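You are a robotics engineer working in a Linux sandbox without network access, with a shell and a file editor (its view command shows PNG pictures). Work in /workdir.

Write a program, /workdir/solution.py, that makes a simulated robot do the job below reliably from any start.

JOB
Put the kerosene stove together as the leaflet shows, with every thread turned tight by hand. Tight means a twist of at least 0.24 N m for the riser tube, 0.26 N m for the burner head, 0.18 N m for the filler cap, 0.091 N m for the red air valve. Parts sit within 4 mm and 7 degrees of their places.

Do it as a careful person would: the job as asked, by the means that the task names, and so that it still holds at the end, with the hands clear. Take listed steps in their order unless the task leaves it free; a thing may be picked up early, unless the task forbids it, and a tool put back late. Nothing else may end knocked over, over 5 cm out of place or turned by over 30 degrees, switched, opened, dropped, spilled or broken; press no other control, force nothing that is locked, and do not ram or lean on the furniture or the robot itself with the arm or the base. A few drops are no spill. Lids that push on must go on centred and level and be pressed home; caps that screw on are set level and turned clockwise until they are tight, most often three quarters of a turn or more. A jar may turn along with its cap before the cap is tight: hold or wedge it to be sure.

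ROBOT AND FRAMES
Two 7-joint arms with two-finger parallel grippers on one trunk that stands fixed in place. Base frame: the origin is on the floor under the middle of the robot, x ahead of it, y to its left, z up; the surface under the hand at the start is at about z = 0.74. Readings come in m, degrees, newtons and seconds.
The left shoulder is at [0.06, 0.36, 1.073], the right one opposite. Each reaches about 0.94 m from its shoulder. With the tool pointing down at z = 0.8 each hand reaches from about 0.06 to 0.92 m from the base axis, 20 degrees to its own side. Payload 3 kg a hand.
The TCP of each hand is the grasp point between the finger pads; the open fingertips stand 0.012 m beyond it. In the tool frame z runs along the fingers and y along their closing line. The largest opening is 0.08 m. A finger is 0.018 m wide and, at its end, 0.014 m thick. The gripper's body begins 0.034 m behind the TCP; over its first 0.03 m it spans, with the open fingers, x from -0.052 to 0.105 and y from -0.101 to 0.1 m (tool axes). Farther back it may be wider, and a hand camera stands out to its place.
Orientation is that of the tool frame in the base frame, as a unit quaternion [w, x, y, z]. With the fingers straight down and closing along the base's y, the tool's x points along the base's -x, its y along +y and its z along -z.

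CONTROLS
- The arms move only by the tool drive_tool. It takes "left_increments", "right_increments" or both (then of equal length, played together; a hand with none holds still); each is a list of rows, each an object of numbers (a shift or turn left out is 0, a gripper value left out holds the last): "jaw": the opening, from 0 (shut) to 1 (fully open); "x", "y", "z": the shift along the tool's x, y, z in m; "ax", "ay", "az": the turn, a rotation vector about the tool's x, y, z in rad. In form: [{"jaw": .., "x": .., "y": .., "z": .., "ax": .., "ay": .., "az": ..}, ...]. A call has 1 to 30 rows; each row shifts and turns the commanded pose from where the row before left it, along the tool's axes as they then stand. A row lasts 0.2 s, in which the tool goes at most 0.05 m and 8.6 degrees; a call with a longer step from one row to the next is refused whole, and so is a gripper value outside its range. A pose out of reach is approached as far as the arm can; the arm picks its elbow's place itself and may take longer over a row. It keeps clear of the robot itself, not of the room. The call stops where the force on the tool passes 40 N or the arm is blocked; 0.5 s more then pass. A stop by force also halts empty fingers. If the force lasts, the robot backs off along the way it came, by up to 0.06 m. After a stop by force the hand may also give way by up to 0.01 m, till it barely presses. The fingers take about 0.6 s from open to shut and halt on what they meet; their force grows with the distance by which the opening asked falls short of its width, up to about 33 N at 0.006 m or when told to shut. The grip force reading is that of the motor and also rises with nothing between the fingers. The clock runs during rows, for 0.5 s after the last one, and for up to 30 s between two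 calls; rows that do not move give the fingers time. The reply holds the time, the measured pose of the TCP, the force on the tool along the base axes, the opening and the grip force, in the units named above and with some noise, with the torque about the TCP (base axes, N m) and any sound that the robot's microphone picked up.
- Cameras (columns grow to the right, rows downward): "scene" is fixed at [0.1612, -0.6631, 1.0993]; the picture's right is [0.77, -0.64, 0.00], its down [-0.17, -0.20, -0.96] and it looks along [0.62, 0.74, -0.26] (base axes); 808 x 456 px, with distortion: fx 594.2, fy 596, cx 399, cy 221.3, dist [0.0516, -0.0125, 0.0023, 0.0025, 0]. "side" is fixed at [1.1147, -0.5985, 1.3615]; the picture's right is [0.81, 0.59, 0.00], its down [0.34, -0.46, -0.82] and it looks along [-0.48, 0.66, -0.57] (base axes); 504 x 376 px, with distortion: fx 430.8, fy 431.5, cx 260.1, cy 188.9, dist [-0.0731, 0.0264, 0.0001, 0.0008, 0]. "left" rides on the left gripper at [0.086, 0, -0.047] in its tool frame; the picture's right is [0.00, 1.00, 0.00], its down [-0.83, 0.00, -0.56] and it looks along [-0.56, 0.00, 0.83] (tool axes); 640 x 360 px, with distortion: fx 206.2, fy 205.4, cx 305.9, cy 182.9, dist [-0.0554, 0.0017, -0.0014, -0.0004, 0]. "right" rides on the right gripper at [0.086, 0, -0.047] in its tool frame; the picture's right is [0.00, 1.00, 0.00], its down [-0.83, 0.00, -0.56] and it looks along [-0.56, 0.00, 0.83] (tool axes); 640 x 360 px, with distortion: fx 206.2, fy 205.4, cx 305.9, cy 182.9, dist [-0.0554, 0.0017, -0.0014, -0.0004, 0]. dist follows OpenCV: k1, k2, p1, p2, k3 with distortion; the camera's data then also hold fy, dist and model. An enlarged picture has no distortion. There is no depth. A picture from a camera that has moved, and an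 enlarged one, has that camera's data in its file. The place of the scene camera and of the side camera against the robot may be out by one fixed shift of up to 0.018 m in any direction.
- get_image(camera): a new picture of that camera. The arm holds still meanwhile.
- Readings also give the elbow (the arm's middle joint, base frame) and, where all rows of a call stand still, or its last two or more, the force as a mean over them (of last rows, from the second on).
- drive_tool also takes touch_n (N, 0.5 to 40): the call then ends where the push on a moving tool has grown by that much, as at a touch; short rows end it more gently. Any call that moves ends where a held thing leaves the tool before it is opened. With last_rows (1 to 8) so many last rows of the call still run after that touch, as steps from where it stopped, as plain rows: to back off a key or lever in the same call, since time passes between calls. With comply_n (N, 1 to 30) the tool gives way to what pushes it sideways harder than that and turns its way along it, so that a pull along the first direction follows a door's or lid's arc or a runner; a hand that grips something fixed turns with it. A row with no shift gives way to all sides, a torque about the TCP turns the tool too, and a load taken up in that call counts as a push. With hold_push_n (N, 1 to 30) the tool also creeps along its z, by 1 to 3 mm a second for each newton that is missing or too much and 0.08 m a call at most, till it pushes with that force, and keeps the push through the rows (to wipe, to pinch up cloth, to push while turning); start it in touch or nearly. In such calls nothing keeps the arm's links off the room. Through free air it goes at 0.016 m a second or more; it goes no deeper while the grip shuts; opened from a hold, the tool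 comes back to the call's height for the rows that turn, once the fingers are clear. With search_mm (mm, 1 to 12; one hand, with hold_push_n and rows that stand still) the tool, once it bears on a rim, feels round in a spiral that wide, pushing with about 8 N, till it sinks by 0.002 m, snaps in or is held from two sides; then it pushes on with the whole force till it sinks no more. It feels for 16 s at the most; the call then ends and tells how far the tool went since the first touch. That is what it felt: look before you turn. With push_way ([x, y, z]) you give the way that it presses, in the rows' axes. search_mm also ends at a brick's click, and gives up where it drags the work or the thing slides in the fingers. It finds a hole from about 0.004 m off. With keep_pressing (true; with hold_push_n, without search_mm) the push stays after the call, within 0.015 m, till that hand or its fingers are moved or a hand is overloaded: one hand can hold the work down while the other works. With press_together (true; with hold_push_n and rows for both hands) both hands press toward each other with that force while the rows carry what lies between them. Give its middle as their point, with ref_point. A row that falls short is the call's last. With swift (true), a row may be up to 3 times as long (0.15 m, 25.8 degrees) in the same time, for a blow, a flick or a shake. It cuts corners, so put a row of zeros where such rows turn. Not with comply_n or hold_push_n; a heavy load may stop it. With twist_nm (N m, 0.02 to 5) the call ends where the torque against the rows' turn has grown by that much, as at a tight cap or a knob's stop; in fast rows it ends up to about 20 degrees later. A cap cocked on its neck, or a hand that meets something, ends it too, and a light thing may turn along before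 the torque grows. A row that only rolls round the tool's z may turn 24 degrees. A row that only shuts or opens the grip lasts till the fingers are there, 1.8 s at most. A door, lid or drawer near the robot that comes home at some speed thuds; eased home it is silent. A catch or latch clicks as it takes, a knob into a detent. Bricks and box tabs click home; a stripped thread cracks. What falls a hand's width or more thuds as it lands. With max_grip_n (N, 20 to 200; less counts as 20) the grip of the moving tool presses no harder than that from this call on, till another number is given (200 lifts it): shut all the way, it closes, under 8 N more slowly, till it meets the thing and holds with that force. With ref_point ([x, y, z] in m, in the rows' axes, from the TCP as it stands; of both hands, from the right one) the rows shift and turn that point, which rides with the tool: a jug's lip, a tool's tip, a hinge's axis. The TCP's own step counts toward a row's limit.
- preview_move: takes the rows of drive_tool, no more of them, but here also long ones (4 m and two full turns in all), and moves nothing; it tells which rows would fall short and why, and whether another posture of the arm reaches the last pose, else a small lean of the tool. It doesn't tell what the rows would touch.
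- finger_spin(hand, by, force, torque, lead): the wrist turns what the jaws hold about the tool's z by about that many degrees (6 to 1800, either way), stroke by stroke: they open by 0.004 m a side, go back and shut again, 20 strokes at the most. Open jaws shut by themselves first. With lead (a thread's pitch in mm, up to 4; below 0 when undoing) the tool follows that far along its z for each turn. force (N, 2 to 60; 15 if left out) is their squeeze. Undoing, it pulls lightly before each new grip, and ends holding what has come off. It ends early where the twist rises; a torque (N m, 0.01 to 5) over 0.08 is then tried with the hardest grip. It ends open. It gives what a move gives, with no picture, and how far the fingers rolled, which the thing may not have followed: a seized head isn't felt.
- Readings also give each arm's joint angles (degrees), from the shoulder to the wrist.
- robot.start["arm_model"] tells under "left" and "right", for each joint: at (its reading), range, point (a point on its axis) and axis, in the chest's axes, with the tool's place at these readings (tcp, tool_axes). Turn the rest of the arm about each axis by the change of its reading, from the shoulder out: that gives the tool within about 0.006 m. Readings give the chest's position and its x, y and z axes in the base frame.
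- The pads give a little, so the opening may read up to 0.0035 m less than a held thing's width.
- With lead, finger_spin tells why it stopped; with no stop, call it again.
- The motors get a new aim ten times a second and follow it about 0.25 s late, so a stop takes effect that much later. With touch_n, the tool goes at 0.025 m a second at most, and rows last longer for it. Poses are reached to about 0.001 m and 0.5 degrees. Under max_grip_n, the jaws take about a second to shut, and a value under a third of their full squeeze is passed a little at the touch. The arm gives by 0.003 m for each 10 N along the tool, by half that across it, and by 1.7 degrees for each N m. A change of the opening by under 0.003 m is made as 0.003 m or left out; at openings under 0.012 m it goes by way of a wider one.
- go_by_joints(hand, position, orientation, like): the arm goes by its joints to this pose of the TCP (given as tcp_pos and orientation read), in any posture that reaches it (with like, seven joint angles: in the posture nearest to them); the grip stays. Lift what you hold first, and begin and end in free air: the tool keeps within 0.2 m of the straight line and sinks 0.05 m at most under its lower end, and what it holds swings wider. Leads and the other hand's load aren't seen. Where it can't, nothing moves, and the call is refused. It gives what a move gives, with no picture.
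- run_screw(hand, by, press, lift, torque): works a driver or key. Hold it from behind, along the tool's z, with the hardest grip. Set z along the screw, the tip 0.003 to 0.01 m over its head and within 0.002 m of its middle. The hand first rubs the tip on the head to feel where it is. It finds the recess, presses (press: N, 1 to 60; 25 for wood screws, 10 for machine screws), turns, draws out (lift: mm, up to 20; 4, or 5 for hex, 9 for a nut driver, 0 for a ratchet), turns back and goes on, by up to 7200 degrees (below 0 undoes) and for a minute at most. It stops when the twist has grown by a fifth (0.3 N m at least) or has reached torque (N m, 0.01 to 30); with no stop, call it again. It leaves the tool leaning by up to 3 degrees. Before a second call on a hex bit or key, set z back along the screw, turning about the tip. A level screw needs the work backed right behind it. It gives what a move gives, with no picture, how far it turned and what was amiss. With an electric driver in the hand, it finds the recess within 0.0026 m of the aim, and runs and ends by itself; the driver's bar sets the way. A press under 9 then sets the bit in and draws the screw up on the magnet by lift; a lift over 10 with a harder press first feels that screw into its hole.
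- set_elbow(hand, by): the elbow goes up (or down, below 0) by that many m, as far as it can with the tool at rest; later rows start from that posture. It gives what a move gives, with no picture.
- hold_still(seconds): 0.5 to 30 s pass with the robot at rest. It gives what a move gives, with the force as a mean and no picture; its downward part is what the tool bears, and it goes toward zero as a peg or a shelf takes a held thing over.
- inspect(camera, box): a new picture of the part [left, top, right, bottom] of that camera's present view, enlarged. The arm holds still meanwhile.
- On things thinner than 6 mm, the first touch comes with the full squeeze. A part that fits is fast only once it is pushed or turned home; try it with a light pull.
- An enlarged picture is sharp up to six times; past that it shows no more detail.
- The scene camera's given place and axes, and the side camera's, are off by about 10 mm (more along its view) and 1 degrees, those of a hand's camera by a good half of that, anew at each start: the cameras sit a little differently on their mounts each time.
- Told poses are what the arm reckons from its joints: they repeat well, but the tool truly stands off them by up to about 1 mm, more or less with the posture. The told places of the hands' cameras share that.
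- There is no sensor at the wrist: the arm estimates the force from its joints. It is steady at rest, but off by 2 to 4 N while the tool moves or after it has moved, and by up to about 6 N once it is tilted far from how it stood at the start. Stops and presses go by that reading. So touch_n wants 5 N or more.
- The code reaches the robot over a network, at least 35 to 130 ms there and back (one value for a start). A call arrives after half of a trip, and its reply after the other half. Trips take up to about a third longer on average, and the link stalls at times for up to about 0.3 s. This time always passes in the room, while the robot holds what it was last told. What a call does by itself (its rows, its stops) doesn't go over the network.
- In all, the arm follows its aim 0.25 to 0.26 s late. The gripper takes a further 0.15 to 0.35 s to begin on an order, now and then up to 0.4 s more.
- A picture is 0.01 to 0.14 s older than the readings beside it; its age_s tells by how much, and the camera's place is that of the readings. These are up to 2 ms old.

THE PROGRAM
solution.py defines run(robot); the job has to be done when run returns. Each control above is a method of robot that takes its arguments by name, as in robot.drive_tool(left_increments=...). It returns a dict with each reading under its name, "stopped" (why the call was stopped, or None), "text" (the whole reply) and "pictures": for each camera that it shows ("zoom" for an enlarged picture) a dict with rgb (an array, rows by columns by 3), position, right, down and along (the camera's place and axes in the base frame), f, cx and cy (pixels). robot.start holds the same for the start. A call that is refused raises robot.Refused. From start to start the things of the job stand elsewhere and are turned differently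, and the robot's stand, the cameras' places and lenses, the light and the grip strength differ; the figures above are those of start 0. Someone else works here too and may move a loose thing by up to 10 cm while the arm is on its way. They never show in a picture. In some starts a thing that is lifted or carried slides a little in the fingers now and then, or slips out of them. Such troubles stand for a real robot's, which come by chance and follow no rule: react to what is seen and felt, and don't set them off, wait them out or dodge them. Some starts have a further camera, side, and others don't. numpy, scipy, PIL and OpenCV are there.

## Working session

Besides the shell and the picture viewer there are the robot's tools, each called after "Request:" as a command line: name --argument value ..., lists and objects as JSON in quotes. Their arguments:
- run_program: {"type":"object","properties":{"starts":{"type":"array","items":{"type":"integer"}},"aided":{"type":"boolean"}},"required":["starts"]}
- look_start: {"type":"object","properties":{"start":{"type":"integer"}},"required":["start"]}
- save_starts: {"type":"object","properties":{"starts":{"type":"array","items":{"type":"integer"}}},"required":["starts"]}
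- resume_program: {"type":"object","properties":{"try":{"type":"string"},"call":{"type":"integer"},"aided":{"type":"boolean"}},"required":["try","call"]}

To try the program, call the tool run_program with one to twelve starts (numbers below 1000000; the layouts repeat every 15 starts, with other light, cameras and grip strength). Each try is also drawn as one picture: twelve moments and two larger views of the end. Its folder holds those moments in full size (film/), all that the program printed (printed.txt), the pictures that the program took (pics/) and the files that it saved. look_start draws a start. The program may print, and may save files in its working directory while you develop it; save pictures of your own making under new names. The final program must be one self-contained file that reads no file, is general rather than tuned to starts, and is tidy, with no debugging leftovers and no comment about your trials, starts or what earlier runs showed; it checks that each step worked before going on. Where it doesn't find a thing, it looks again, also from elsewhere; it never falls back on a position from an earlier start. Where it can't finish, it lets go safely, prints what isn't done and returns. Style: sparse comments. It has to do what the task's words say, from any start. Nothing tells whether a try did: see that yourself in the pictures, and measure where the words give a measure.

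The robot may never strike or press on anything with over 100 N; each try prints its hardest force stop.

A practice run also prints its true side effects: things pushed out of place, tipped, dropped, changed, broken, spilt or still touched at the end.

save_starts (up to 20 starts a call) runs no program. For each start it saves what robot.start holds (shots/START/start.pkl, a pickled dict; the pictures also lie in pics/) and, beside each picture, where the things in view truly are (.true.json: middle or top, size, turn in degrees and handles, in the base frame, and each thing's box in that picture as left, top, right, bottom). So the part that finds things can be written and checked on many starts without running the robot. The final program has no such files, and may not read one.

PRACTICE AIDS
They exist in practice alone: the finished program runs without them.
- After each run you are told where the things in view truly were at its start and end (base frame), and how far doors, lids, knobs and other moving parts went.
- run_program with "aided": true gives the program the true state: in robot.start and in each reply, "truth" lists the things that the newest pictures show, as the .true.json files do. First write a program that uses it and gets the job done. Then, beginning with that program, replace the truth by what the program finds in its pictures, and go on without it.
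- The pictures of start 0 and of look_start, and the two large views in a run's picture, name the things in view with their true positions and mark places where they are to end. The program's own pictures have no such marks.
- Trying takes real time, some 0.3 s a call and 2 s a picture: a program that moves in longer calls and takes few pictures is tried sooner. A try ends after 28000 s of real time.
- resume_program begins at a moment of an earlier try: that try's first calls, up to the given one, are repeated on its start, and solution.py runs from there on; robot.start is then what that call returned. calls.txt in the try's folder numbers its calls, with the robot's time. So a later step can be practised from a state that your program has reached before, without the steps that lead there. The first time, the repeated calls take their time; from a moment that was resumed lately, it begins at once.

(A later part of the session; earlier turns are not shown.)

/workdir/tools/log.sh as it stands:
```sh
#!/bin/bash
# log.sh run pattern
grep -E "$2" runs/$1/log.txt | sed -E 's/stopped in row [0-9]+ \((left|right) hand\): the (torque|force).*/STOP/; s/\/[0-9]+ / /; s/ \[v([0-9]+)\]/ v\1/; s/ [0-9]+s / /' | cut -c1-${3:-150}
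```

Request:
run_program --starts '[2,14,29,17]' --aided true

```text
start 2: the program ran to its end; ended at 703 s after 593 calls; force stops 0; side effects: none; picture: runs/019_start2/film.png
truly, at the start (base frame, m): stove tank middle [0.701, 0.05, 0.798], turned -90.0 degrees; fuel strainer middle [0.77, 0.179, 0.751], turned -147.0 degrees; pump plunger middle [0.656, -0.107, 0.772], turned 53.0 degrees; copper spirit cup middle [0.73, -0.183, 0.746], turned -166.0 degrees; inner flame cap middle [0.764, -0.252, 0.747], turned 66.0 degrees; outer flame cap middle [0.762, -0.081, 0.753], turned -53.0 degrees; wind guard middle [0.849, -0.368, 0.757], turned -40.0 degrees; stove leg middle [0.876, -0.079, 0.828], turned -99.0 degrees; stove leg middle [0.868, -0.123, 0.828], turned -99.0 degrees; stove leg middle [0.861, -0.168, 0.828], turned -99.0 degrees; pan ring middle [0.777, 0.477, 0.747], turned 71.0 degrees; filler cap middle [0.632, 0.214, 0.756], turned -179.0 degrees; red air valve middle [0.84, 0.202, 0.746], turned -77.0 degrees; riser tube middle [0.581, 0.203, 0.753], turned -111.0 degrees; burner head middle [0.652, -0.229, 0.77], turned 1.0 degrees
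truly, at the end (base frame, m): stove tank middle [0.703, 0.056, 0.798], turned -133.0 degrees; fuel strainer middle [0.77, 0.179, 0.751], turned -147.0 degrees; pump plunger middle [0.656, -0.107, 0.772], turned 53.0 degrees; copper spirit cup middle [0.71, 0.05, 0.86], turned 108.0 degrees; inner flame cap middle [0.764, -0.252, 0.747], turned 66.0 degrees; outer flame cap middle [0.762, -0.081, 0.753], turned -53.0 degrees; wind guard middle [0.849, -0.368, 0.757], turned -40.0 degrees; stove leg middle [0.876, -0.079, 0.828], turned -99.0 degrees; stove leg middle [0.868, -0.123, 0.828], turned -99.0 degrees; stove leg middle [0.861, -0.168, 0.828], turned -99.0 degrees; pan ring middle [0.777, 0.477, 0.747], turned 71.0 degrees; filler cap middle [0.632, 0.214, 0.756], turned -179.0 degrees; red air valve middle [0.84, 0.202, 0.746], turned -77.0 degrees; riser tube middle [0.71, 0.05, 0.849], turned 149.0 degrees; burner head middle [0.71, 0.05, 0.887], turned -94.0 degrees; parts block middle [0.86, -0.177, 0.753], turned -99.0 degrees
Mishap: something on the table has moved.

start 14: the program ran to its end; ended at 622 s after 519 calls; force stops 0; side effects: none; picture: runs/019_start14/film.png
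truly, at the start (base frame, m): stove tank middle [0.745, 0.126, 0.798], turned 167.0 degrees; fuel strainer middle [0.568, 0.196, 0.751], turned 146.0 degrees; pump plunger middle [0.822, -0.014, 0.772], turned -56.0 degrees; copper spirit cup middle [0.76, -0.025, 0.746], turned 10.0 degrees; inner flame cap middle [0.638, -0.192, 0.747], turned -145.0 degrees; outer flame cap middle [0.609, -0.032, 0.753], turned 50.0 degrees; wind guard middle [0.664, -0.283, 0.757], turned -98.0 degrees; stove leg middle [0.82, -0.095, 0.828], turned -90.0 degrees; stove leg middle [0.82, -0.14, 0.828], turned -90.0 degrees; stove leg middle [0.82, -0.185, 0.828], turned -90.0 degrees; pan ring middle [0.799, 0.359, 0.747], turned -92.0 degrees; filler cap middle [0.728, 0.521, 0.756], turned -38.0 degrees; red air valve middle [0.622, 0.319, 0.746], turned -82.0 degrees; riser tube middle [0.716, -0.213, 0.753], turned -150.0 degrees; burner head middle [0.879, -0.329, 0.764], turned 123.0 degrees; parts block middle [0.82, -0.195, 0.753], turned -90.0 degrees
truly, at the end (base frame, m): stove tank middle [0.745, 0.127, 0.798], turned 163.0 degrees; fuel strainer middle [0.568, 0.196, 0.751], turned 146.0 degrees; pump plunger middle [0.822, -0.014, 0.772], turned -56.0 degrees; copper spirit cup middle [0.76, -0.025, 0.746], turned 10.0 degrees; inner flame cap middle [0.638, -0.192, 0.747], turned -145.0 degrees; outer flame cap middle [0.609, -0.032, 0.753], turned 50.0 degrees; wind guard middle [0.664, -0.283, 0.757], turned -98.0 degrees; stove leg middle [0.82, -0.095, 0.828], turned -90.0 degrees; stove leg middle [0.82, -0.14, 0.828], turned -90.0 degrees; stove leg middle [0.82, -0.185, 0.828], turned -90.0 degrees; pan ring middle [0.799, 0.359, 0.747], turned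 -92.0 degrees; filler cap middle [0.795, 0.131, 0.845], turned 106.0 degrees; red air valve middle [0.795, 0.131, 0.864], turned 35.0 degrees; riser tube middle [0.716, -0.213, 0.753], turned -150.0 degrees; burner head middle [0.879, -0.329, 0.764], turned 123.0 degrees; parts block middle [0.82, -0.195, 0.753], turned -90.0 degrees
Mishap: the air valve is not on its thread.
Mishap: the air valve is not to be seen.
Mishap: the air valve is not to be seen.

start 29: the program ran to its end; ended at 633 s after 486 calls; force stops 0; side effects: none; picture: runs/019_start29/film.png
truly, at the start (base frame, m): stove tank middle [0.745, 0.126, 0.798], turned 167.0 degrees; fuel strainer middle [0.568, 0.196, 0.751], turned 146.0 degrees; pump plunger middle [0.822, -0.013, 0.772], turned -56.0 degrees; copper spirit cup middle [0.76, -0.025, 0.746], turned 10.0 degrees; inner flame cap middle [0.639, -0.192, 0.747], turned -145.0 degrees; outer flame cap middle [0.609, -0.032, 0.753], turned 50.0 degrees; wind guard middle [0.664, -0.283, 0.757], turned -98.0 degrees; stove leg middle [0.82, -0.095, 0.828], turned -90.0 degrees; stove leg middle [0.82, -0.14, 0.828], turned -90.0 degrees; stove leg middle [0.82, -0.185, 0.828], turned -90.0 degrees; pan ring middle [0.799, 0.359, 0.747], turned -92.0 degrees; filler cap middle [0.728, 0.521, 0.756], turned -38.0 degrees; red air valve middle [0.622, 0.319, 0.746], turned -82.0 degrees; riser tube middle [0.717, -0.212, 0.753], turned -150.0 degrees; burner head middle [0.879, -0.328, 0.764], turned 123.0 degrees; parts block middle [0.82, -0.195, 0.753], turned -90.0 degrees
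truly, at the end (base frame, m): stove tank middle [0.748, 0.129, 0.798], turned 163.0 degrees; fuel strainer middle [0.568, 0.196, 0.751], turned 146.0 degrees; pump plunger middle [0.822, -0.013, 0.772], turned -56.0 degrees; copper spirit cup middle [0.76, -0.025, 0.746], turned 10.0 degrees; inner flame cap middle [0.639, -0.192, 0.747], turned -145.0 degrees; outer flame cap middle [0.609, -0.032, 0.753], turned 50.0 degrees; wind guard middle [0.664, -0.283, 0.757], turned -98.0 degrees; stove leg middle [0.82, -0.095, 0.828], turned -90.0 degrees; stove leg middle [0.82, -0.14, 0.828], turned -90.0 degrees; stove leg middle [0.82, -0.185, 0.828], turned -90.0 degrees; pan ring middle [0.799, 0.359, 0.747], turned -92.0 degrees; filler cap middle [0.798, 0.132, 0.845], turned -103.0 degrees; red air valve middle [0.798, 0.132, 0.864], turned 4.0 degrees; riser tube middle [0.717, -0.212, 0.753], turned -150.0 degrees; burner head middle [0.879, -0.328, 0.764], turned 123.0 degrees; kerosene stove leaflet middle [1.064, 0.069, 0.873], turned -81.0 degrees
Mishap: the air valve is not on its thread.
Mishap: the air valve is not to be seen.
Mishap: something on the table has moved.

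start 17: the program ran to its end; ended at 691 s after 606 calls; force stops 0; side effects: none; picture: runs/019_start17/film.png
truly, at the start (base frame, m): stove tank middle [0.701, 0.05, 0.798], turned -90.0 degrees; fuel strainer middle [0.77, 0.179, 0.751], turned -147.0 degrees; pump plunger middle [0.656, -0.107, 0.772], turned 53.0 degrees; copper spirit cup middle [0.73, -0.184, 0.746], turned -166.0 degrees; inner flame cap middle [0.764, -0.252, 0.747], turned 66.0 degrees; outer flame cap middle [0.762, -0.081, 0.753], turned -53.0 degrees; wind guard middle [0.848, -0.368, 0.757], turned -40.0 degrees; stove leg middle [0.876, -0.079, 0.828], turned -99.0 degrees; stove leg middle [0.868, -0.124, 0.828], turned -99.0 degrees; stove leg middle [0.861, -0.168, 0.828], turned -99.0 degrees; pan ring middle [0.777, 0.476, 0.747], turned 71.0 degrees; filler cap middle [0.632, 0.214, 0.756], turned -179.0 degrees; red air valve middle [0.841, 0.201, 0.746], turned -77.0 degrees; riser tube middle [0.581, 0.202, 0.753], turned -111.0 degrees; burner head middle [0.652, -0.229, 0.77], turned 1.0 degrees
truly, at the end (base frame, m): stove tank middle [0.7, 0.055, 0.798], turned -112.0 degrees; fuel strainer middle [0.77, 0.179, 0.751], turned -147.0 degrees; pump plunger middle [0.656, -0.107, 0.772], turned 53.0 degrees; copper spirit cup middle [0.708, 0.052, 0.86], turned 7.0 degrees; inner flame cap middle [0.764, -0.252, 0.747], turned 66.0 degrees; outer flame cap middle [0.762, -0.081, 0.753], turned -53.0 degrees; wind guard middle [0.848, -0.368, 0.757], turned -40.0 degrees; stove leg middle [0.876, -0.079, 0.828], turned -99.0 degrees; stove leg middle [0.868, -0.124, 0.828], turned -99.0 degrees; stove leg middle [0.861, -0.168,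 0.828], turned -99.0 degrees; pan ring middle [0.777, 0.476, 0.747], turned 71.0 degrees; filler cap middle [0.632, 0.214, 0.756], turned -179.0 degrees; red air valve middle [0.841, 0.201, 0.746], turned -77.0 degrees; riser tube middle [0.709, 0.052, 0.849], turned 112.0 degrees; burner head middle [0.709, 0.052, 0.887], turned 87.0 degrees; parts block middle [0.86, -0.178, 0.753], turned -99.0 degrees
```

```bash
cd /workdir; for s in 2 17 14 29; do echo == $s; tools/log.sh 019_start$s 'true|twist|PROBE|MISHAP|STOP' 1300 | sed -E 's/^#[0-9]+ //; s/twist (-?[0-9]+) [-0-9.]+ \[[^]]*\]/tw \1/; s/ None//; s/true //' | tr '\n' ' ' | sed 's/PROBE/\nPROBE/g; s/true0/\n0/g' | awk '/STOP|PROBE|MISHAP/' | cut -c1-1100; done
```

```text
== 2
MISHAP something on the table has moved  
0 [14, -90]  tw 177 -0.24 24.9 STOP [-159, -90]  
0 [-159, -90]  tw 2 -0.08 25.1 STOP [-164, -90]  tw 1 -0.13 24.9 STOP [-164, -90]  tw 1 -0.06 25.1 STOP [-164, -90]  tw 0 -0.08 25.1 STOP [-164, -90]  
PROBE riser tube -0:-164/-90/-164:-0.03:24.9 -3:-162/-90/-162:-0.47:24.8 -8:-157/-90/-157:-0.30:24.8 -11:-154/-90/-154:-0.25:24.8 -16:-149/-90/-149:-0.16:24.8 -20:-145/-90/-145:-0.08:24.8 -24:-141/-90/-141:0.00:24.8 -28:-137/-90/-137:0.00:24.8 -32:-133/-90/-133:0.07:24.8 -36:-129/-90/-129:0.05:24.8 -40:-125/-90/-125:0.05:24.8 -44:-121/-90/-121:0.03:24.8 -48:-117/-90/-117:0.00:24.8 -44:-121/-90/-121:-0.04:24.8 -40:-125/-90/-125:-0.05:24.8 -36:-129/-90/-129:-0.06:24.8 -32:-133/-90/-133:-0.06:24.8 -28:-137/-90/-137:-0.06:24.8 -24:-141/-90/-141:-0.05:24.8 -20:-144/-90/-144:0.05:24.9 -16:-148/-90/-148:0.12:24.9 -12:-152/-90/-152:0.25:24.9 -8:-155/-90/-155:0.27:24.9 -5:-157/-90/-157:0.34:24.9 -1:-160/-90/-160:0.38:24.9 3:-162/-90/-162:0.40:25.1 7:-165/-90/-165:0.40:25.1 11:-168/-90/-168:0.41:25.1 15:-168/-90/-168:0.27:25.2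 19:-168/-90/-168:0.18:25.3 24:-168/-90/-168:0.09:25.1 28:-168/-90/-168:0.09:25.1 31:-168/-90/-168:0.20:24.9 36:-168/-90/-168:0.23:24.6 39:-168/-90/-168:0.34:24.9 44:-168/-90/-168:0.16:24.9 48:-168/-90/-168:0.14:24.8 51:-168/-90/-168:0.35:24.9 55:-168/-90/-168:0.49:25.1 5
0 [22, -90]  tw 49 -0.14 45.6 STOP [-28, -90]  tw 1 -0.16 45.6 STOP [-29, -90]  tw 1 -0.21 45.6 STOP [-30, -90]  tw 1 -0.37 45.6 STOP [-31, -90]  
PROBE burner head 0:-31/-90/-168:-0.06:45.8 -4:-27/-90/-164:-0.51:45.8 -8:-23/-90/-161:-0.62:45.8 -12:-19/-90/-157:-0.52:45.8 -16:-15/-90/-153:-0.46:45.8 -20:-11/-90/-149:-0.34:45.8 -24:-7/-90/-145:-0.23:45.8 -28:-3/-90/-141:-0.06:45.8 -32:1/-90/-137:-0.02:45.8 -36:5/-90/-133:0.02:45.8 -40:9/-90/-129:-0.03:45.8 -44:13/-90/-125:0.04:45.8 -48:17/-90/-121:0.02:45.8 -44:13/-90/-124:0.01:45.8 -40:9/-90/-128:-0.02:45.8 -36:5/-90/-133:-0.09:45.8 -32:1/-90/-137:-0.04:45.8 -28:-3/-90/-141:0.06:45.8 -24:-7/-90/-145:0.11:45.8 -20:-11/-90/-148:0.20:45.8 -17:-14/-90/-152:0.29:45.8 -13:-18/-90/-156:0.42:45.8 -9:-21/-90/-158:0.27:45.8 -5:-22/-90/-159:0.39:45.6 -1:-25/-90/-162:0.34:45.6 3:-29/-90/-166:0.27:45.6 7:-32/-90/-168:0.40:45.6 11:-36/-90/-168:0.56:45.6 15:-39/-92/-170:0.58:45.6 19:-42/-92/-170:0.77:45.6 23:-46/-92/-170:0.85:45.6 26:-49/-92/-170:0.96:45.6 31:-49/-92/-170:0.78:46.1 35:-50/-92/-170:0.73:46.1 39:-50/-92/-170:0.49:46.1 44:-50/-92/-170:0.06:45.8 47:-50/-92/-170:0.36:45.6 51:-52/-93/-171:0.60:45.6 54:-53/-93/-171:0.85:45.9 59:-53/-93/-171:0.66:46.1 63:-53/-93/-171:0.51:46.1 67:-54
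== 17
0 [-46, -90]  tw 167 -0.22 25.2 STOP [146, -90]  tw 2 -0.08 25.1 STOP [145, -90]  
0 [145, -90]  tw 13 -0.21 25.4 STOP [144, -90]  tw 1 -0.33 25.2 STOP [142, -90]  tw 1 -0.33 25.2 STOP [141, -90]  tw 1 -0.31 25.2 STOP [140, -90]  
PROBE riser tube 0:140/-90/140:-0.15:25.2 -4:140/-90/140:-0.23:25.0 -8:140/-90/140:-0.32:25.1 -11:142/-90/142:-0.47:25.1 -16:146/-90/146:-0.50:25.2 -20:150/-90/150:-0.44:25.2 -24:154/-90/154:-0.29:25.2 -28:158/-90/158:-0.25:25.2 -32:162/-90/162:-0.16:25.2 -36:166/-90/166:-0.18:25.2 -40:170/-90/170:-0.17:25.2 -44:174/-90/174:-0.14:25.2 -48:178/-90/178:-0.18:25.2 -44:174/-90/174:-0.21:25.2 -40:170/-90/170:-0.17:25.1 -36:167/-90/167:-0.15:25.1 -32:162/-90/162:-0.15:25.1 -28:159/-90/159:-0.08:25.1 -24:155/-90/155:0.08:25.1 -21:151/-90/151:0.18:25.1 -16:148/-90/148:0.24:25.1 -12:145/-90/145:0.24:25.1 -9:143/-90/143:0.23:25.0 -5:140/-90/140:0.27:25.0 -0:139/-90/139:0.23:25.0 3:139/-90/139:0.16:25.1 8:139/-90/139:-0.02:25.0 12:139/-90/139:-0.01:25.0 15:139/-90/139:0.16:25.1 19:136/-90/136:0.18:25.2 23:134/-90/134:0.10:25.4 27:134/-90/134:0.06:25.4 31:134/-90/134:0.01:25.5 36:134/-90/134:0.02:25.4 40:134/-90/134:0.02:25.2 43:134/-90/134:0.10:25.1 47:134/-90/134:0.16:25.0 51:134/-90/134:0.12:25.1 55:134/-90/134:-0.02:25.1 60:134/-90/134:-0.12:25.0 63:134/-90/134:-0.09:25.1 67:134/-90/134:0.15
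0 [-148, -90]  tw 83 -0.1 45.8 STOP [132, -90]  tw 7 -0.15 45.8 STOP [125, -90]  tw 1 -0.16 45.8 STOP [125, -90]  tw 1 -0.21 45.8 STOP [124, -90]  
PROBE burner head 0:124/-90/134:0.07:45.8 -3:128/-90/134:-0.25:45.8 -7:132/-90/134:-0.25:45.8 -12:136/-90/134:-0.10:45.8 -16:140/-90/134:-0.04:45.8 -20:144/-90/134:0.01:45.8 -24:148/-90/134:-0.04:45.8 -27:151/-90/140:0.07:45.8 -32:155/-90/140:0.03:45.8 -36:159/-90/140:-0.02:45.8 -40:163/-90/140:-0.05:45.8 -44:168/-90/140:0.00:45.8 -48:171/-90/140:-0.01:45.8 -44:168/-90/140:0.10:45.8 -40:164/-90/140:-0.04:45.8 -36:160/-90/140:0.03:45.8 -32:156/-90/140:-0.02:45.8 -28:152/-90/140:-0.01:45.8 -24:147/-90/140:0.00:45.8 -20:150/-90/134:-0.01:46.1 -16:146/-90/134:-0.02:46.1 -12:142/-90/134:0.01:46.1 -8:138/-90/134:0.11:46.1 -4:134/-90/134:0.15:46.1 -0:130/-90/134:0.23:46.1 3:127/-90/134:0.30:46.1 7:123/-90/134:0.32:46.1 11:119/-90/134:0.53:46.1 15:116/-90/134:0.56:46.1 19:115/-91/134:0.50:46.4 23:115/-91/134:0.34:46.3 28:115/-91/134:0.25:46.1 31:114/-91/134:0.32:45.8 35:113/-91/134:0.62:45.8 39:111/-91/134:0.79:46.0 43:111/-91/133:0.50:46.3 47:110/-91/133:0.43:46.3 51:110/-91/133:0.41:46.1 56:110/-91/133:0.23:45.9 59:110/-91/133:0.54:45.8 63:109/-91/133:0.70:46.0 67:109/-91/133:0.56:46.1 71:
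== 14
0 [-69, 167]  tw 172 -0.15 32.9 STOP [119, 167]  
0 [119, 167]  tw 6 -0.07 32.2 STOP [113, 167]  tw 3 0.04 32.2 STOP [110, 167]  tw 1 0.03 32.2 STOP [110, 167]  tw 1 -0.04 32.0 STOP [110, 167]  
PROBE filler cap 0:110/167/-150:0.21:31.7 -4:112/167/-150:-0.06:31.4 -8:116/167/-150:-0.25:31.4 -12:120/167/-150:-0.17:31.4 -16:124/167/-150:0.01:31.4 -20:128/167/-150:0.07:31.4 -24:132/167/-150:0.01:31.4 -28:136/167/-150:0.11:31.4 -32:140/167/-150:0.07:31.4 -36:144/167/-150:0.16:31.4 -40:148/167/-150:0.28:31.4 -44:152/167/-150:0.18:31.4 -48:156/167/-150:0.15:31.4 -44:152/167/-150:0.19:31.4 -40:148/167/-150:0.15:31.4 -36:144/167/-150:-0.02:31.4 -32:140/167/-150:-0.03:31.4 -28:136/167/-150:-0.04:31.4 -24:132/167/-150:0.14:31.4 -20:128/167/-150:0.11:31.4 -16:124/167/-150:0.25:31.4 -12:120/167/-150:0.19:31.4 -8:116/167/-150:0.31:31.4 -4:113/167/-150:0.20:31.4 -1:110/167/-150:0.62:31.4 3:109/167/-150:0.55:31.9 7:109/167/-150:0.59:32.2 11:109/167/-150:0.48:32.4 15:109/167/-150:0.33:32.3 20:109/167/-150:0.19:32.2 24:109/167/-150:0.13:31.8 27:109/167/-150:0.36:31.4 31:109/167/-150:0.53:31.7 35:109/167/-150:0.44:32.2 39:109/167/-150:0.48:32.3 43:109/167/-150:0.36:32.4 47:109/167/-150:0.43:32.3 52:109/167/-150:0.26:32.0 56:109/167/-150:0.05:31.6 59:109/167/-150:0.68:31.4 63:108/166/-150:0.68:
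== 29
0 [-97, 168]  tw 83 0.08 32.8 STOP [-180, 168]  tw 30 0.04 32.8  [150, 168]  
0 [-28, 168]  tw 59 -0.22 32.0 STOP [-87, 168]  tw 11 -0.02 32.0 STOP [-98, 168]  tw 0 0.0 32.0 STOP [-98, 168]  tw 0 0.02 32.0 STOP [-98, 168]  tw 0 -0.02 32.0 STOP [-98, 168]  
PROBE filler cap 0:-98/168/-150:-0.04:32.5 -3:-94/168/-150:-0.28:32.5 -7:-91/168/-150:-0.27:32.5 -12:-86/168/-150:-0.24:32.5 -16:-82/168/-150:-0.11:32.5 -20:-79/168/-150:-0.04:32.5 -24:-74/168/-150:-0.11:32.5 -28:-71/168/-150:-0.08:32.5 -32:-66/168/-150:-0.10:32.5 -36:-63/168/-150:-0.15:32.5 -40:-58/168/-150:-0.11:32.5 -44:-54/168/-150:-0.14:32.5 -48:-51/168/-150:-0.13:32.5 -44:-54/168/-150:-0.16:32.5 -40:-59/168/-150:-0.16:32.5 -36:-63/168/-150:-0.08:32.5 -32:-67/168/-150:-0.05:32.5 -28:-71/168/-150:-0.06:32.5 -24:-75/168/-150:-0.02:32.5 -20:-79/168/-150:0.05:32.5 -16:-83/168/-150:0.05:32.5 -12:-87/168/-150:0.13:32.5 -8:-91/168/-150:0.07:32.5 -4:-95/168/-150:0.13:32.5 -1:-98/168/-150:0.39:32.5 3:-98/168/-150:0.29:32.8 7:-98/168/-150:0.41:33.0 11:-98/168/-150:0.34:33.0 16:-98/168/-150:0.38:32.8 19:-98/168/-150:0.15:32.5 23:-98/168/-150:0.31:32.0 27:-98/168/-150:0.45:32.0 31:-98/167/-150:0.55:32.5 35:-98/167/-150:0.29:33.0 39:-98/167/-150:0.33:33.0 43:-98/167/-150:0.29:33.0 48:-98/167/-150:0.23:32.8 51:-98/167/-150:0.24:32.5 55:-98/167/-150:0.38:32.0 59:-98/167/-150:0.30:32.2 63:-98/1
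```

```bash
cd /workdir
for s in 14 29; do echo == $s; tools/log.sh 019_start$s '.' 150 | sed -n '/CHECKPOINT carry_out air/,$p' | grep -v -E 'blob|leaflet' | head -32; done; for s in 2 17; do grep PROBE runs/019_start$s/log.txt | awk '{print $4,$(NF-3),$(NF-2),$(NF-1),$NF}'; done
```

```text
== 14
#295 CHECKPOINT carry_out air valve 
#295 take air valve left 6.42 pitch 90 [0. 10.2 13.5] lean 0 0 goal [622.15 435. 745.78] 90 
#302 measure air valve 0.52 0.92 [-1.92 0.63 1.82] [628.28 320.23 746.09] v19
#307 at grasp [0.41 -0.35 -1.07] [-0.1 -0.2 2.6] 
#313 table -0.7 [-0.7 -0.3 3.4] 
#314 gripped 27.0 27.7 40.5 [-0.6 -0.6 3.6] 
#319 in hand air valve 0.42 0.42 [1.29 0.09 -1.1 ] [-0. 1.82 0. ] v20
#321 set down -1.3 [-0.4 -0.2 1.1] 
#326 measure air valve 0.47 0.93 [1.07 -1.82 0.64] [623.48 433.43 746.32] v21
#326 take air valve left 2.56 pitch 50 [0. 11.05 12.56] lean 39 50 goal [794.29 133. 856.7 ] 0 
#333 measure air valve 0.5 0.94 [0.88 0.1 0.15] [624.36 433.59 746.39] v22
#335 at grasp [0.07 -0.36 0.25] [1.8 0.4 3.4] 
#337 table -0.5 [1.2 1.1 3. ] 
#338 gripped 26.5 27.7 39.9 [1.3 1.2 2.9] 
#345 in hand air valve 0.5 0.5 [0.22 -0.1 -0.02] [0.47 0.15 -0.56] v23
#347 tank 0.42 [-2.7 1.41 -0.67] [-0.22 0.27 -1.77] [740.67 118.19 738.95] v24
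#347 host filler cap 0.5 [0.75 -0.68 0.18] [0.02 -0.35 0. ] v25
#352 above [0.17 -0.75 0.18] [-0.3 -1.3 0.4] 
#354 inserted -0.3 [-0.15 -0.25 -0.34] [0.5 -1.8 0.6] STOP
#359 fitted air valve 0.52 0.86 [0.06 0.25 2.48] 1.1 in tank [-47.79 -26.34 116.51] v26
#359 CHECKPOINT tighten air valve 
#359 tighten air valve left 0.68 180 [0. 0. 12.7] 
#366 tank 0.52 [1.19 0.29 0.28] [0.45 -0.28 -2.07] [741.85 118.47 739.24] v27
#367 fitted air valve 0.2 0.72 [1.37 -0.97 2.8 ] 7.1 in tank [-46.5 -27.56 116.83] v28
#367 MISHAP the air valve is not on its thread 
#444 MISHAP the air valve is not to be seen 
#519 MISHAP the air valve is not to be seen 
== 29
#300 CHECKPOINT carry_out air valve 
#300 take air valve left 6.44 pitch 90 [0. 10.2 13.5] lean 0 0 goal [622.15 435. 745.78] 90 
#307 measure air valve 0.55 0.91 [-1.1 0.44 1.85] [628.33 321.53 746.18] v19
#309 at grasp [-0.42 0.19 -0.08] [1.3 -0.2 0.2] 
#311 table -0.4 [1.8 -0.4 -0.2] 
#312 gripped 27.3 27.7 26.5 [1.9 -0.3 -0.1] 
#317 in hand air valve 0.41 0.41 [0.18 0.14 -0.4 ] [0. 0.72 0.54] v20
#319 set down -0.9 [1.1 0.3 1. ] 
#324 measure air valve 0.49 0.92 [0.13 -1.69 0.46] [622.43 433.2 746.14] v21
#324 take air valve left 2.58 pitch 50 [0. 11.05 12.56] lean 39 50 goal [795.34 135.17 856.66] 0 
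#331 measure air valve 0.55 0.92 [0.29 -0. 0.94] [622.71 433.21 747.2 ] v22
#333 at grasp [0.51 0.05 -0.29] [-0.1 -0.4 0. ] 
#335 table -0.6 [-0.6 -0.2 0.1] 
#336 gripped 26.8 27.7 26.7 [-0.2 -0.5 -0.3] 
#342 in hand air valve 0.46 0.46 [0.45 -0.09 0.01] [0.2 -0.56 -0.23] v23
#344 tank 0.34 [0.79 3.14 0.23] [-0.55 0.31 -2.49] [744.67 121.65 739.87] v24
#344 host filler cap 0.57 [0.25 -1.74 0.01] [0.51 -0.33 0. ] v25
#345 above [-0.02 -0.18 -0.01] [-0.1 -1.3 -1.3] 
#347 inserted -0.5 [0.29 0.17 -0.55] [0.6 -0.8 -1. ] STOP
#352 fitted air valve 0.53 0.73 [-0.17 0.62 2.36] 0.9 in tank [-48.34 -24.55 116.26] v26
#352 CHECKPOINT tighten air valve 
#352 tighten air valve left 0.68 180 [0. 0. 12.7] 
#358 tank 0.58 [0.39 -0.91 -0.69] [0.38 -0.47 -2.62] [745.05 120.74 739.18] v27
#359 fitted air valve 0.13 0.52 [-0.24 0.77 3.52] 0.2 in tank [-48.42 -24.38 117.42] v28
#359 MISHAP the air valve is not on its thread 
#436 MISHAP the air valve is not to be seen 
#471 take air valve left 6.74 pitch -80 [0. 10.15 8.06] lean 10 10 goal [637.15 330. 745.78] 90 
#483 gone air valve v29
#486 MISHAP something on the table has moved 
riser 72:-168/-90/-168:0.08:25.1 92:-168/-90/-168:0.10:24.6 112:-168/-90/-168:0.08:25.2 132:-168/-90/-168:0.19:24.9
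burner 72:-54/-93/-171:0.18:45.6 91:-66/-105/177:0.35:45.9 111:-82/-121/161:0.37:46.1 131:-94/-133/149:0.35:45.9
riser 72:134/-90/134:0.05:25.4 91:134/-90/134:0.20:25.0 111:134/-90/134:0.11:25.2 132:134/-90/134:-0.04:25.1
burner 71:108/-91/133:0.51:46.4 91:103/-96/128:0.41:46.0 112:98/-101/123:0.23:46.0 131:87/-112/112:0.36:46.1
```

```bash
cd /workdir && ls && wc -l src/*.py dev/*.py && cat tools/build.sh
```

```text
bak
dev
pics
runs
shots
solution.py
src
start0
tools
view
   278 src/a_geom.py
    97 src/b_models.py
   267 src/c_vision.py
    98 src/e_kin.py
   130 src/f_arm.py
   206 src/g_world.py
   224 src/h_plan.py
   253 src/i_cell.py
   210 src/j_order.py
   227 src/k_job.py
    38 dev/colors.py
    22 dev/e1.py
    45 dev/e2.py
    42 dev/e3.py
    35 dev/e4.py
    21 dev/e5.py
    22 dev/e6.py
    38 dev/e7.py
    22 dev/labels.py
    15 dev/m_arm.py
    33 dev/m_cal.py
    20 dev/m_fing.py
    10 dev/m_hand.py
    62 dev/m_parts.py
    38 dev/m_tank.py
    29 dev/offline.py
    46 dev/probe.py
    25 dev/rec.py
     5 dev/t_grasp.py
    43 dev/t_job.py
    10 dev/t_leaf.py
    13 dev/t_map.py
    13 dev/t_plan0.py
    14 dev/t_plan1.py
    15 dev/t_plan2.py
    37 dev/t_survey.py
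     7 dev/v1.py
    67 dev/x_base.py
    75 dev/x_say.py
  2852 total
#!/bin/bash
# build.sh [dev files...]
cd /workdir; cat src/*.py "$@" > solution.py; python3 -m py_compile solution.py && rm -rf __pycache__ && wc -l solution.py
```

```bash
cd /workdir && cat src/k_job.py
```

```text
# ---------------------------------------------------------------- the job

class Job(Workshop):
    def __init__(self, robot):
        super().__init__(robot)
        self.tight = set()

    def done(self, step):
        return step.part.fitted and (not step.torque or step.part in self.tight)

    def fetch(self, step):
        """Takes the part so that it can go straight to its seat."""
        part, world = step.part, self.world
        for _ in range(6):
            self.survey([part, world.tank])
            relief = Relief(world.cloud(part))
            transfer = self.pick(part, relief, self.seat_site(step, relief))
            if transfer:
                self.take(part, transfer)
                self.move(shifted(self.arm.T, EZ * 0.04), 0.01)
                return transfer
            if self.pick(part, relief):
                self.relay(part)
            else:
                self.make_way(part)
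        raise Mishap(f'the {part.name} cannot be brought to its seat')

    def find_tank(self, step):
        """Measures the tank from close by. Returns the picture of the step's seat."""
        world, part, tank = self.world, step.part, self.world.tank
        points = apply(self.seat(step), [EZ * step.depth, EZ * 0])
        views = [self.picture(points, max(norm(part.model.corners[:, :2]).max(), 0.016) + 4 * MM), self.glance()]
        if tank.T is None or norm(apply(self.seat(step), EZ * 0) - points[1]) > 5 * MM:
            raise Mishap('the tank has moved')
        T, edges = locate(views, TANK, [tank.T], [4 * MM, 4 * MM, 0], [4 * MM, 4 * MM, 1 * MM, 0.004, 0.004, 0.03], world.solids(tank))
        dbg('tank', round(edges, 2), (T - tank.T)[:3, 3] / MM, rotvec(T[:3, :3] @ tank.T[:3, :3].T) / DEG, T[:3, 3] / MM, view=(views[0], [(TANK, T)], world.solids(tank)))  #D
        if edges < 0.22:
            world.forget(tank)
            raise Mishap('the tank has moved')
        tank.T = T
        return views[0]

    def find_seat(self, step):
        world, views = self.world, [self.find_tank(step)]
        if step.host is not world.tank:
            T, edges = refine(views[:1], step.host.model, step.host.T, [0.6 * MM] * 3 + [0.01] * 3, world.solids(step.host))
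            dbg('host', step.host.name, round(edges, 2), (T - step.host.T)[:3, 3] / MM, rotvec(T[:3, :3] @ step.host.T[:3, :3].T) / DEG, view=(views[0], [(step.host.model, T)], world.solids(step.host)))  #D
            step.host.T = T

    def aim(self, step):
        """The tool's pose with the held part on its seat."""
        part = step.part
        self.measure_grip()
        self.find_seat(step)
        seat = self.seat(step) @ lift(step.travel)
        R = rot(swing(part.T[:3, 2], seat[:3, 2])) @ part.T[:3, :3]
        if part is self.world.ring:
            R = R @ rot(EZ * wrap(heading(R.T @ seat[:3, 0]), 2 * np.pi / 3))
        return pose(seat[:3, 3], R) @ inv(self.grip)

    def insert(self, step, goal):
        """Puts the held part on its seat, or on the start of its thread. False if it doesn't go there."""
        arm, axis, foot = self.arm, (goal @ self.grip)[:3, 2], self.grip[:3, 3]
        off = lambda: apply(arm.T - goal, foot)
        above = shifted(goal, axis * (step.depth - step.travel + 3 * MM))
        self.move(above, 0.01, about=foot)
        arm.settle(above, 0.25 * MM, foot)
        dbg('above', apply(arm.T - above, foot) / MM, arm.read('ft_force'))  #D
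        stopped = arm.move(shifted(goal, -axis * 6 * MM), 2 * MM, touch_n=7)
        arm.drive(pause(3))
        dbg('inserted', round(off() @ axis / MM, 1), off() / MM, arm.read('ft_force'), stopped and stopped[:60])  #D
        if off() @ axis > (step.depth - step.travel) / 2:
            arm.drive(pause(2), hold_push_n=10, search_mm=3, push_way=(-axis @ arm.T[:3, :3]).tolist())
            dbg('searched', round(off() @ axis / MM, 1), off() / MM, arm.read('ft_force'), arm.readings['text'].split('clock')[0])  #D
        self.check(None)
        return off() @ axis < (step.depth - step.travel) / 2

    def inspect_fit(self, step, T):
        """Measures the part near its seat. Returns how far it stands over it, or None if it isn't there."""
        part, seat = step.part, self.seat(step)
        part.T = pose(apply(seat, EZ * step.travel / 2), rot(swing(T[:3, 2], seat[:3, 2])) @ T[:3, :3])
        view, others = self.portrait(part, 8 * MM), self.world.solids(part)
        guesses = [part.T @ spin(a) for a in (TURNS[:12] if part is self.world.valve else [0])]
        T, edges = locate([view], part.model, guesses, [0, 0, 9 * MM], [0.5 * MM, 0.5 * MM, 5 * MM, 0.02, 0.02, 0.1], others, seat[:3, :3])
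        dbg('fitted', part.name, round(edges, 2), round(colour_fit(view, part.model, T, others)[1], 2), (inv(seat) @ T)[:3, 3] / MM, round(angle_between(seat[:3, 2], T[:3, 2]) / DEG, 1), 'in tank', (inv(self.world.tank.T) @ T)[:3, 3] / MM, view=(view, [(part.model, T)], others))  #D
        part.T = T
        return (inv(seat) @ T)[2, 3] if edges > 0.2 else None

    def place(self, step):
        part = step.part
        transfer = self.fetch(step)
        self.reach(transfer.goal @ lift(step.depth + 0.03) @ inv(self.grip), transfer.place)
        for _ in range(3):
            goal = self.aim(step)
            axis = (goal @ self.grip)[:3, 2]
            if self.insert(step, goal):
                break
            self.move(shifted(goal, axis * (step.depth + 0.03)), 0.01)
        else:
            raise Mishap(f'the {part.name} does not go onto its seat')
        self.let_go(transfer.grasp.width, axis)
        part.attach(self.world.tank)
        if self.inspect_fit(step, part.T) is None:
            self.world.forget(part)
            raise Mishap(f'the {part.name} is not on its seat')

    def plan_strokes(self, step):
        """The arm, grasp, posture and first pose for turning a part, and the angle of a stroke."""
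        part, valve = step.part, step.part is self.world.valve
        site = Site([part.T @ spin(a) for a in TURNS], Relief(self.world.cloud(part)))
        some = [g for g in grasps(part.model, part.grips) if g.kind == (0, 0, 0)][:10]
        for count in (12,) if valve else (12, 9, 6, 4, 2):
            options = []
            for arm in self.arms.values():
                for grasp, cost, q in zip(some, *site.rate(arm, some)):
                    jumps = np.where(np.abs(q - np.roll(q, 1, 0)).max(1) > 40 * DEG, np.inf, 0)
                    worst = np.max([cost] + [np.roll(cost, k + 1) + np.roll(jumps, k) for k in range(count)], 0)
                    k = worst[::12].argmin() * 12 if valve else worst.argmin()
                    options.append(Transfer(worst[k] + grasp.cost + 0.3 * (arm is not self.arm), arm, grasp, site.poses[k], pick=q[k]))
            if cheapest(options):
                return cheapest(options), count * 15 * DEG
        raise Mishap(f'there is no room to turn the {part.name}')

    def twist(self, axis, angle, limit, rate, **options):
        """Turns the hand clockwise about a point. Returns how far it went, and whether the twist reached the limit."""
        arm, start = self.arm, self.arm.T
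        about, count = apply(inv(start), axis), int(angle / rate) + 1
        step = turned(start, -EZ * angle / count, axis)
        stopped = arm.drive(rows_to(start, step, 0.01, np.pi, about) * count, twist_nm=limit, **options)
        went = wrap(heading(start[:3, 0]) - heading(arm.T[:3, 0]) - angle / 2) + angle / 2
        dbg('twist', round(went / DEG), round((arm.T - start)[2, 3] / MM, 1), arm.read('ft_force'), arm.read('wrist_torque')[2], round(arm.opening / MM, 1), stopped and stopped[:70])  #D
        if stopped and 'torque' not in stopped:
            raise Mishap(f'the arm was stopped: {stopped}')
        return went, bool(stopped)

    def turn_home(self, step, stroke):
        """One stroke with the part in the grip. True once the part stands against the full twist time after time."""
        arm, axis, limit = self.arm, step.part.T[:3, 3], step.torque * 1.2 + 0.04
        went, stopped = self.twist(axis, stroke, limit, 6 * DEG, hold_push_n=5)
        stalls = 0
        while stopped and stalls < 3 and stroke - went > 12 * DEG:
            arm.jaw(arm.opening + 4 * MM)
            arm.jaw(0)
            more, stopped = self.twist(axis, min(stroke - went, 30 * DEG), limit, 1.5 * DEG)
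            went, stalls = went + more, (stalls + 1) * (stopped and more < 8 * DEG)
        return stalls == 3

    def tighten(self, step):
        part, valve = step.part, step.part is self.world.valve
        plan, stroke = self.plan_strokes(step)
        arm, grasp = plan.arm, plan.grasp
        dbg('tighten', part.name, arm.side, round(plan.cost, 2), round(stroke / DEG), grasp.G[:3, 3] / MM)  #D
        self.use(arm)
        self.reach(shifted(plan.source @ grasp.G, EZ * 0.045), plan.pick)
        wide, yaw, stalled = ajar(0.028 if valve else grasp.width), heading(plan.source[:3, 0]), False
        arm.jaw(wide)
        for k in range(int(6 * 2 * np.pi / stroke)):
            self.find_tank(step)
            height = self.inspect_fit(step, part.T)
            if height is None:
                self.world.forget(part)
                raise Mishap(f'the {part.name} is not on its thread')
            if stalled and height < 1.5 * MM:
                self.tight.add(part)
                break
            start = pose(part.T[:3, 3]) @ spin(yaw + valve * wrap(heading(part.T[:3, 0]) - yaw, np.pi))
            if k:
                arm.settle(start @ grasp.G, 0.5 * MM)
                arm.jaw(0)
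            else:
                self.close_on(part, grasp, start @ grasp.G)
            stalled = self.turn_home(step, stroke)
            self.probe(step, stalled, start @ grasp.G)  #D
            arm.jaw(wide)
            back = (heading(start[:3, 0]) - heading((arm.T @ inv(grasp.G))[:3, 0]) + 0.2) % (2 * np.pi) - 0.2
            arm.move(turned(arm.T, EZ * back / 2, start[:3, 3]), turn=20 * DEG)
            arm.move(start @ grasp.G, turn=20 * DEG)
        self.let_go(wide - 12 * MM)
        if part not in self.tight:
            raise Mishap(f'the {part.name} does not come tight')

    def persist(self, task, *arguments, tries=6):
        """Does the task, and begins it anew after a mishap. False if it never works."""
        for _ in range(tries):
            try:
                if self.held:
                    self.put_away()
                task(*arguments)
                return True
            except Mishap as mishap:
                print(f'Mishap: {mishap}.')
                dbg('MISHAP', mishap)  #D
        return False

    def carry_out(self, step):
        if not step.part.fitted:
            self.place(step)
        if step.torque:
            self.tighten(step)

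    def return_block(self):
        block = self.world.block
        self.survey([block])
        astray = inv(self.block_home) @ block.T
        if norm(astray[:2, 3]) > 0.03 or abs(heading(astray[:3, 0])) > 15 * DEG:
            self.shift(block, home=self.block_home)

    def work(self):
        for arm in self.arms.values():
            arm.calibrate()
        self.persist(self.survey, self.world.things, 4, tries=2)
        self.persist(self.prepare)
        for step in self.steps.values():
            if not self.persist(self.carry_out, step):
                break
        if self.block_home is not None and not self.persist(self.return_block, tries=3):
            print('The block is not back in its place.')
        self.persist(self.park, tries=3)


def run(robot):
    job = Job(robot)
    job.work()
    undone = [step.part.name for step in job.steps.values() if not job.done(step)]
    print('Not done: ' + ', '.join(undone) + '.' if undone else 'The stove is put together.')
```

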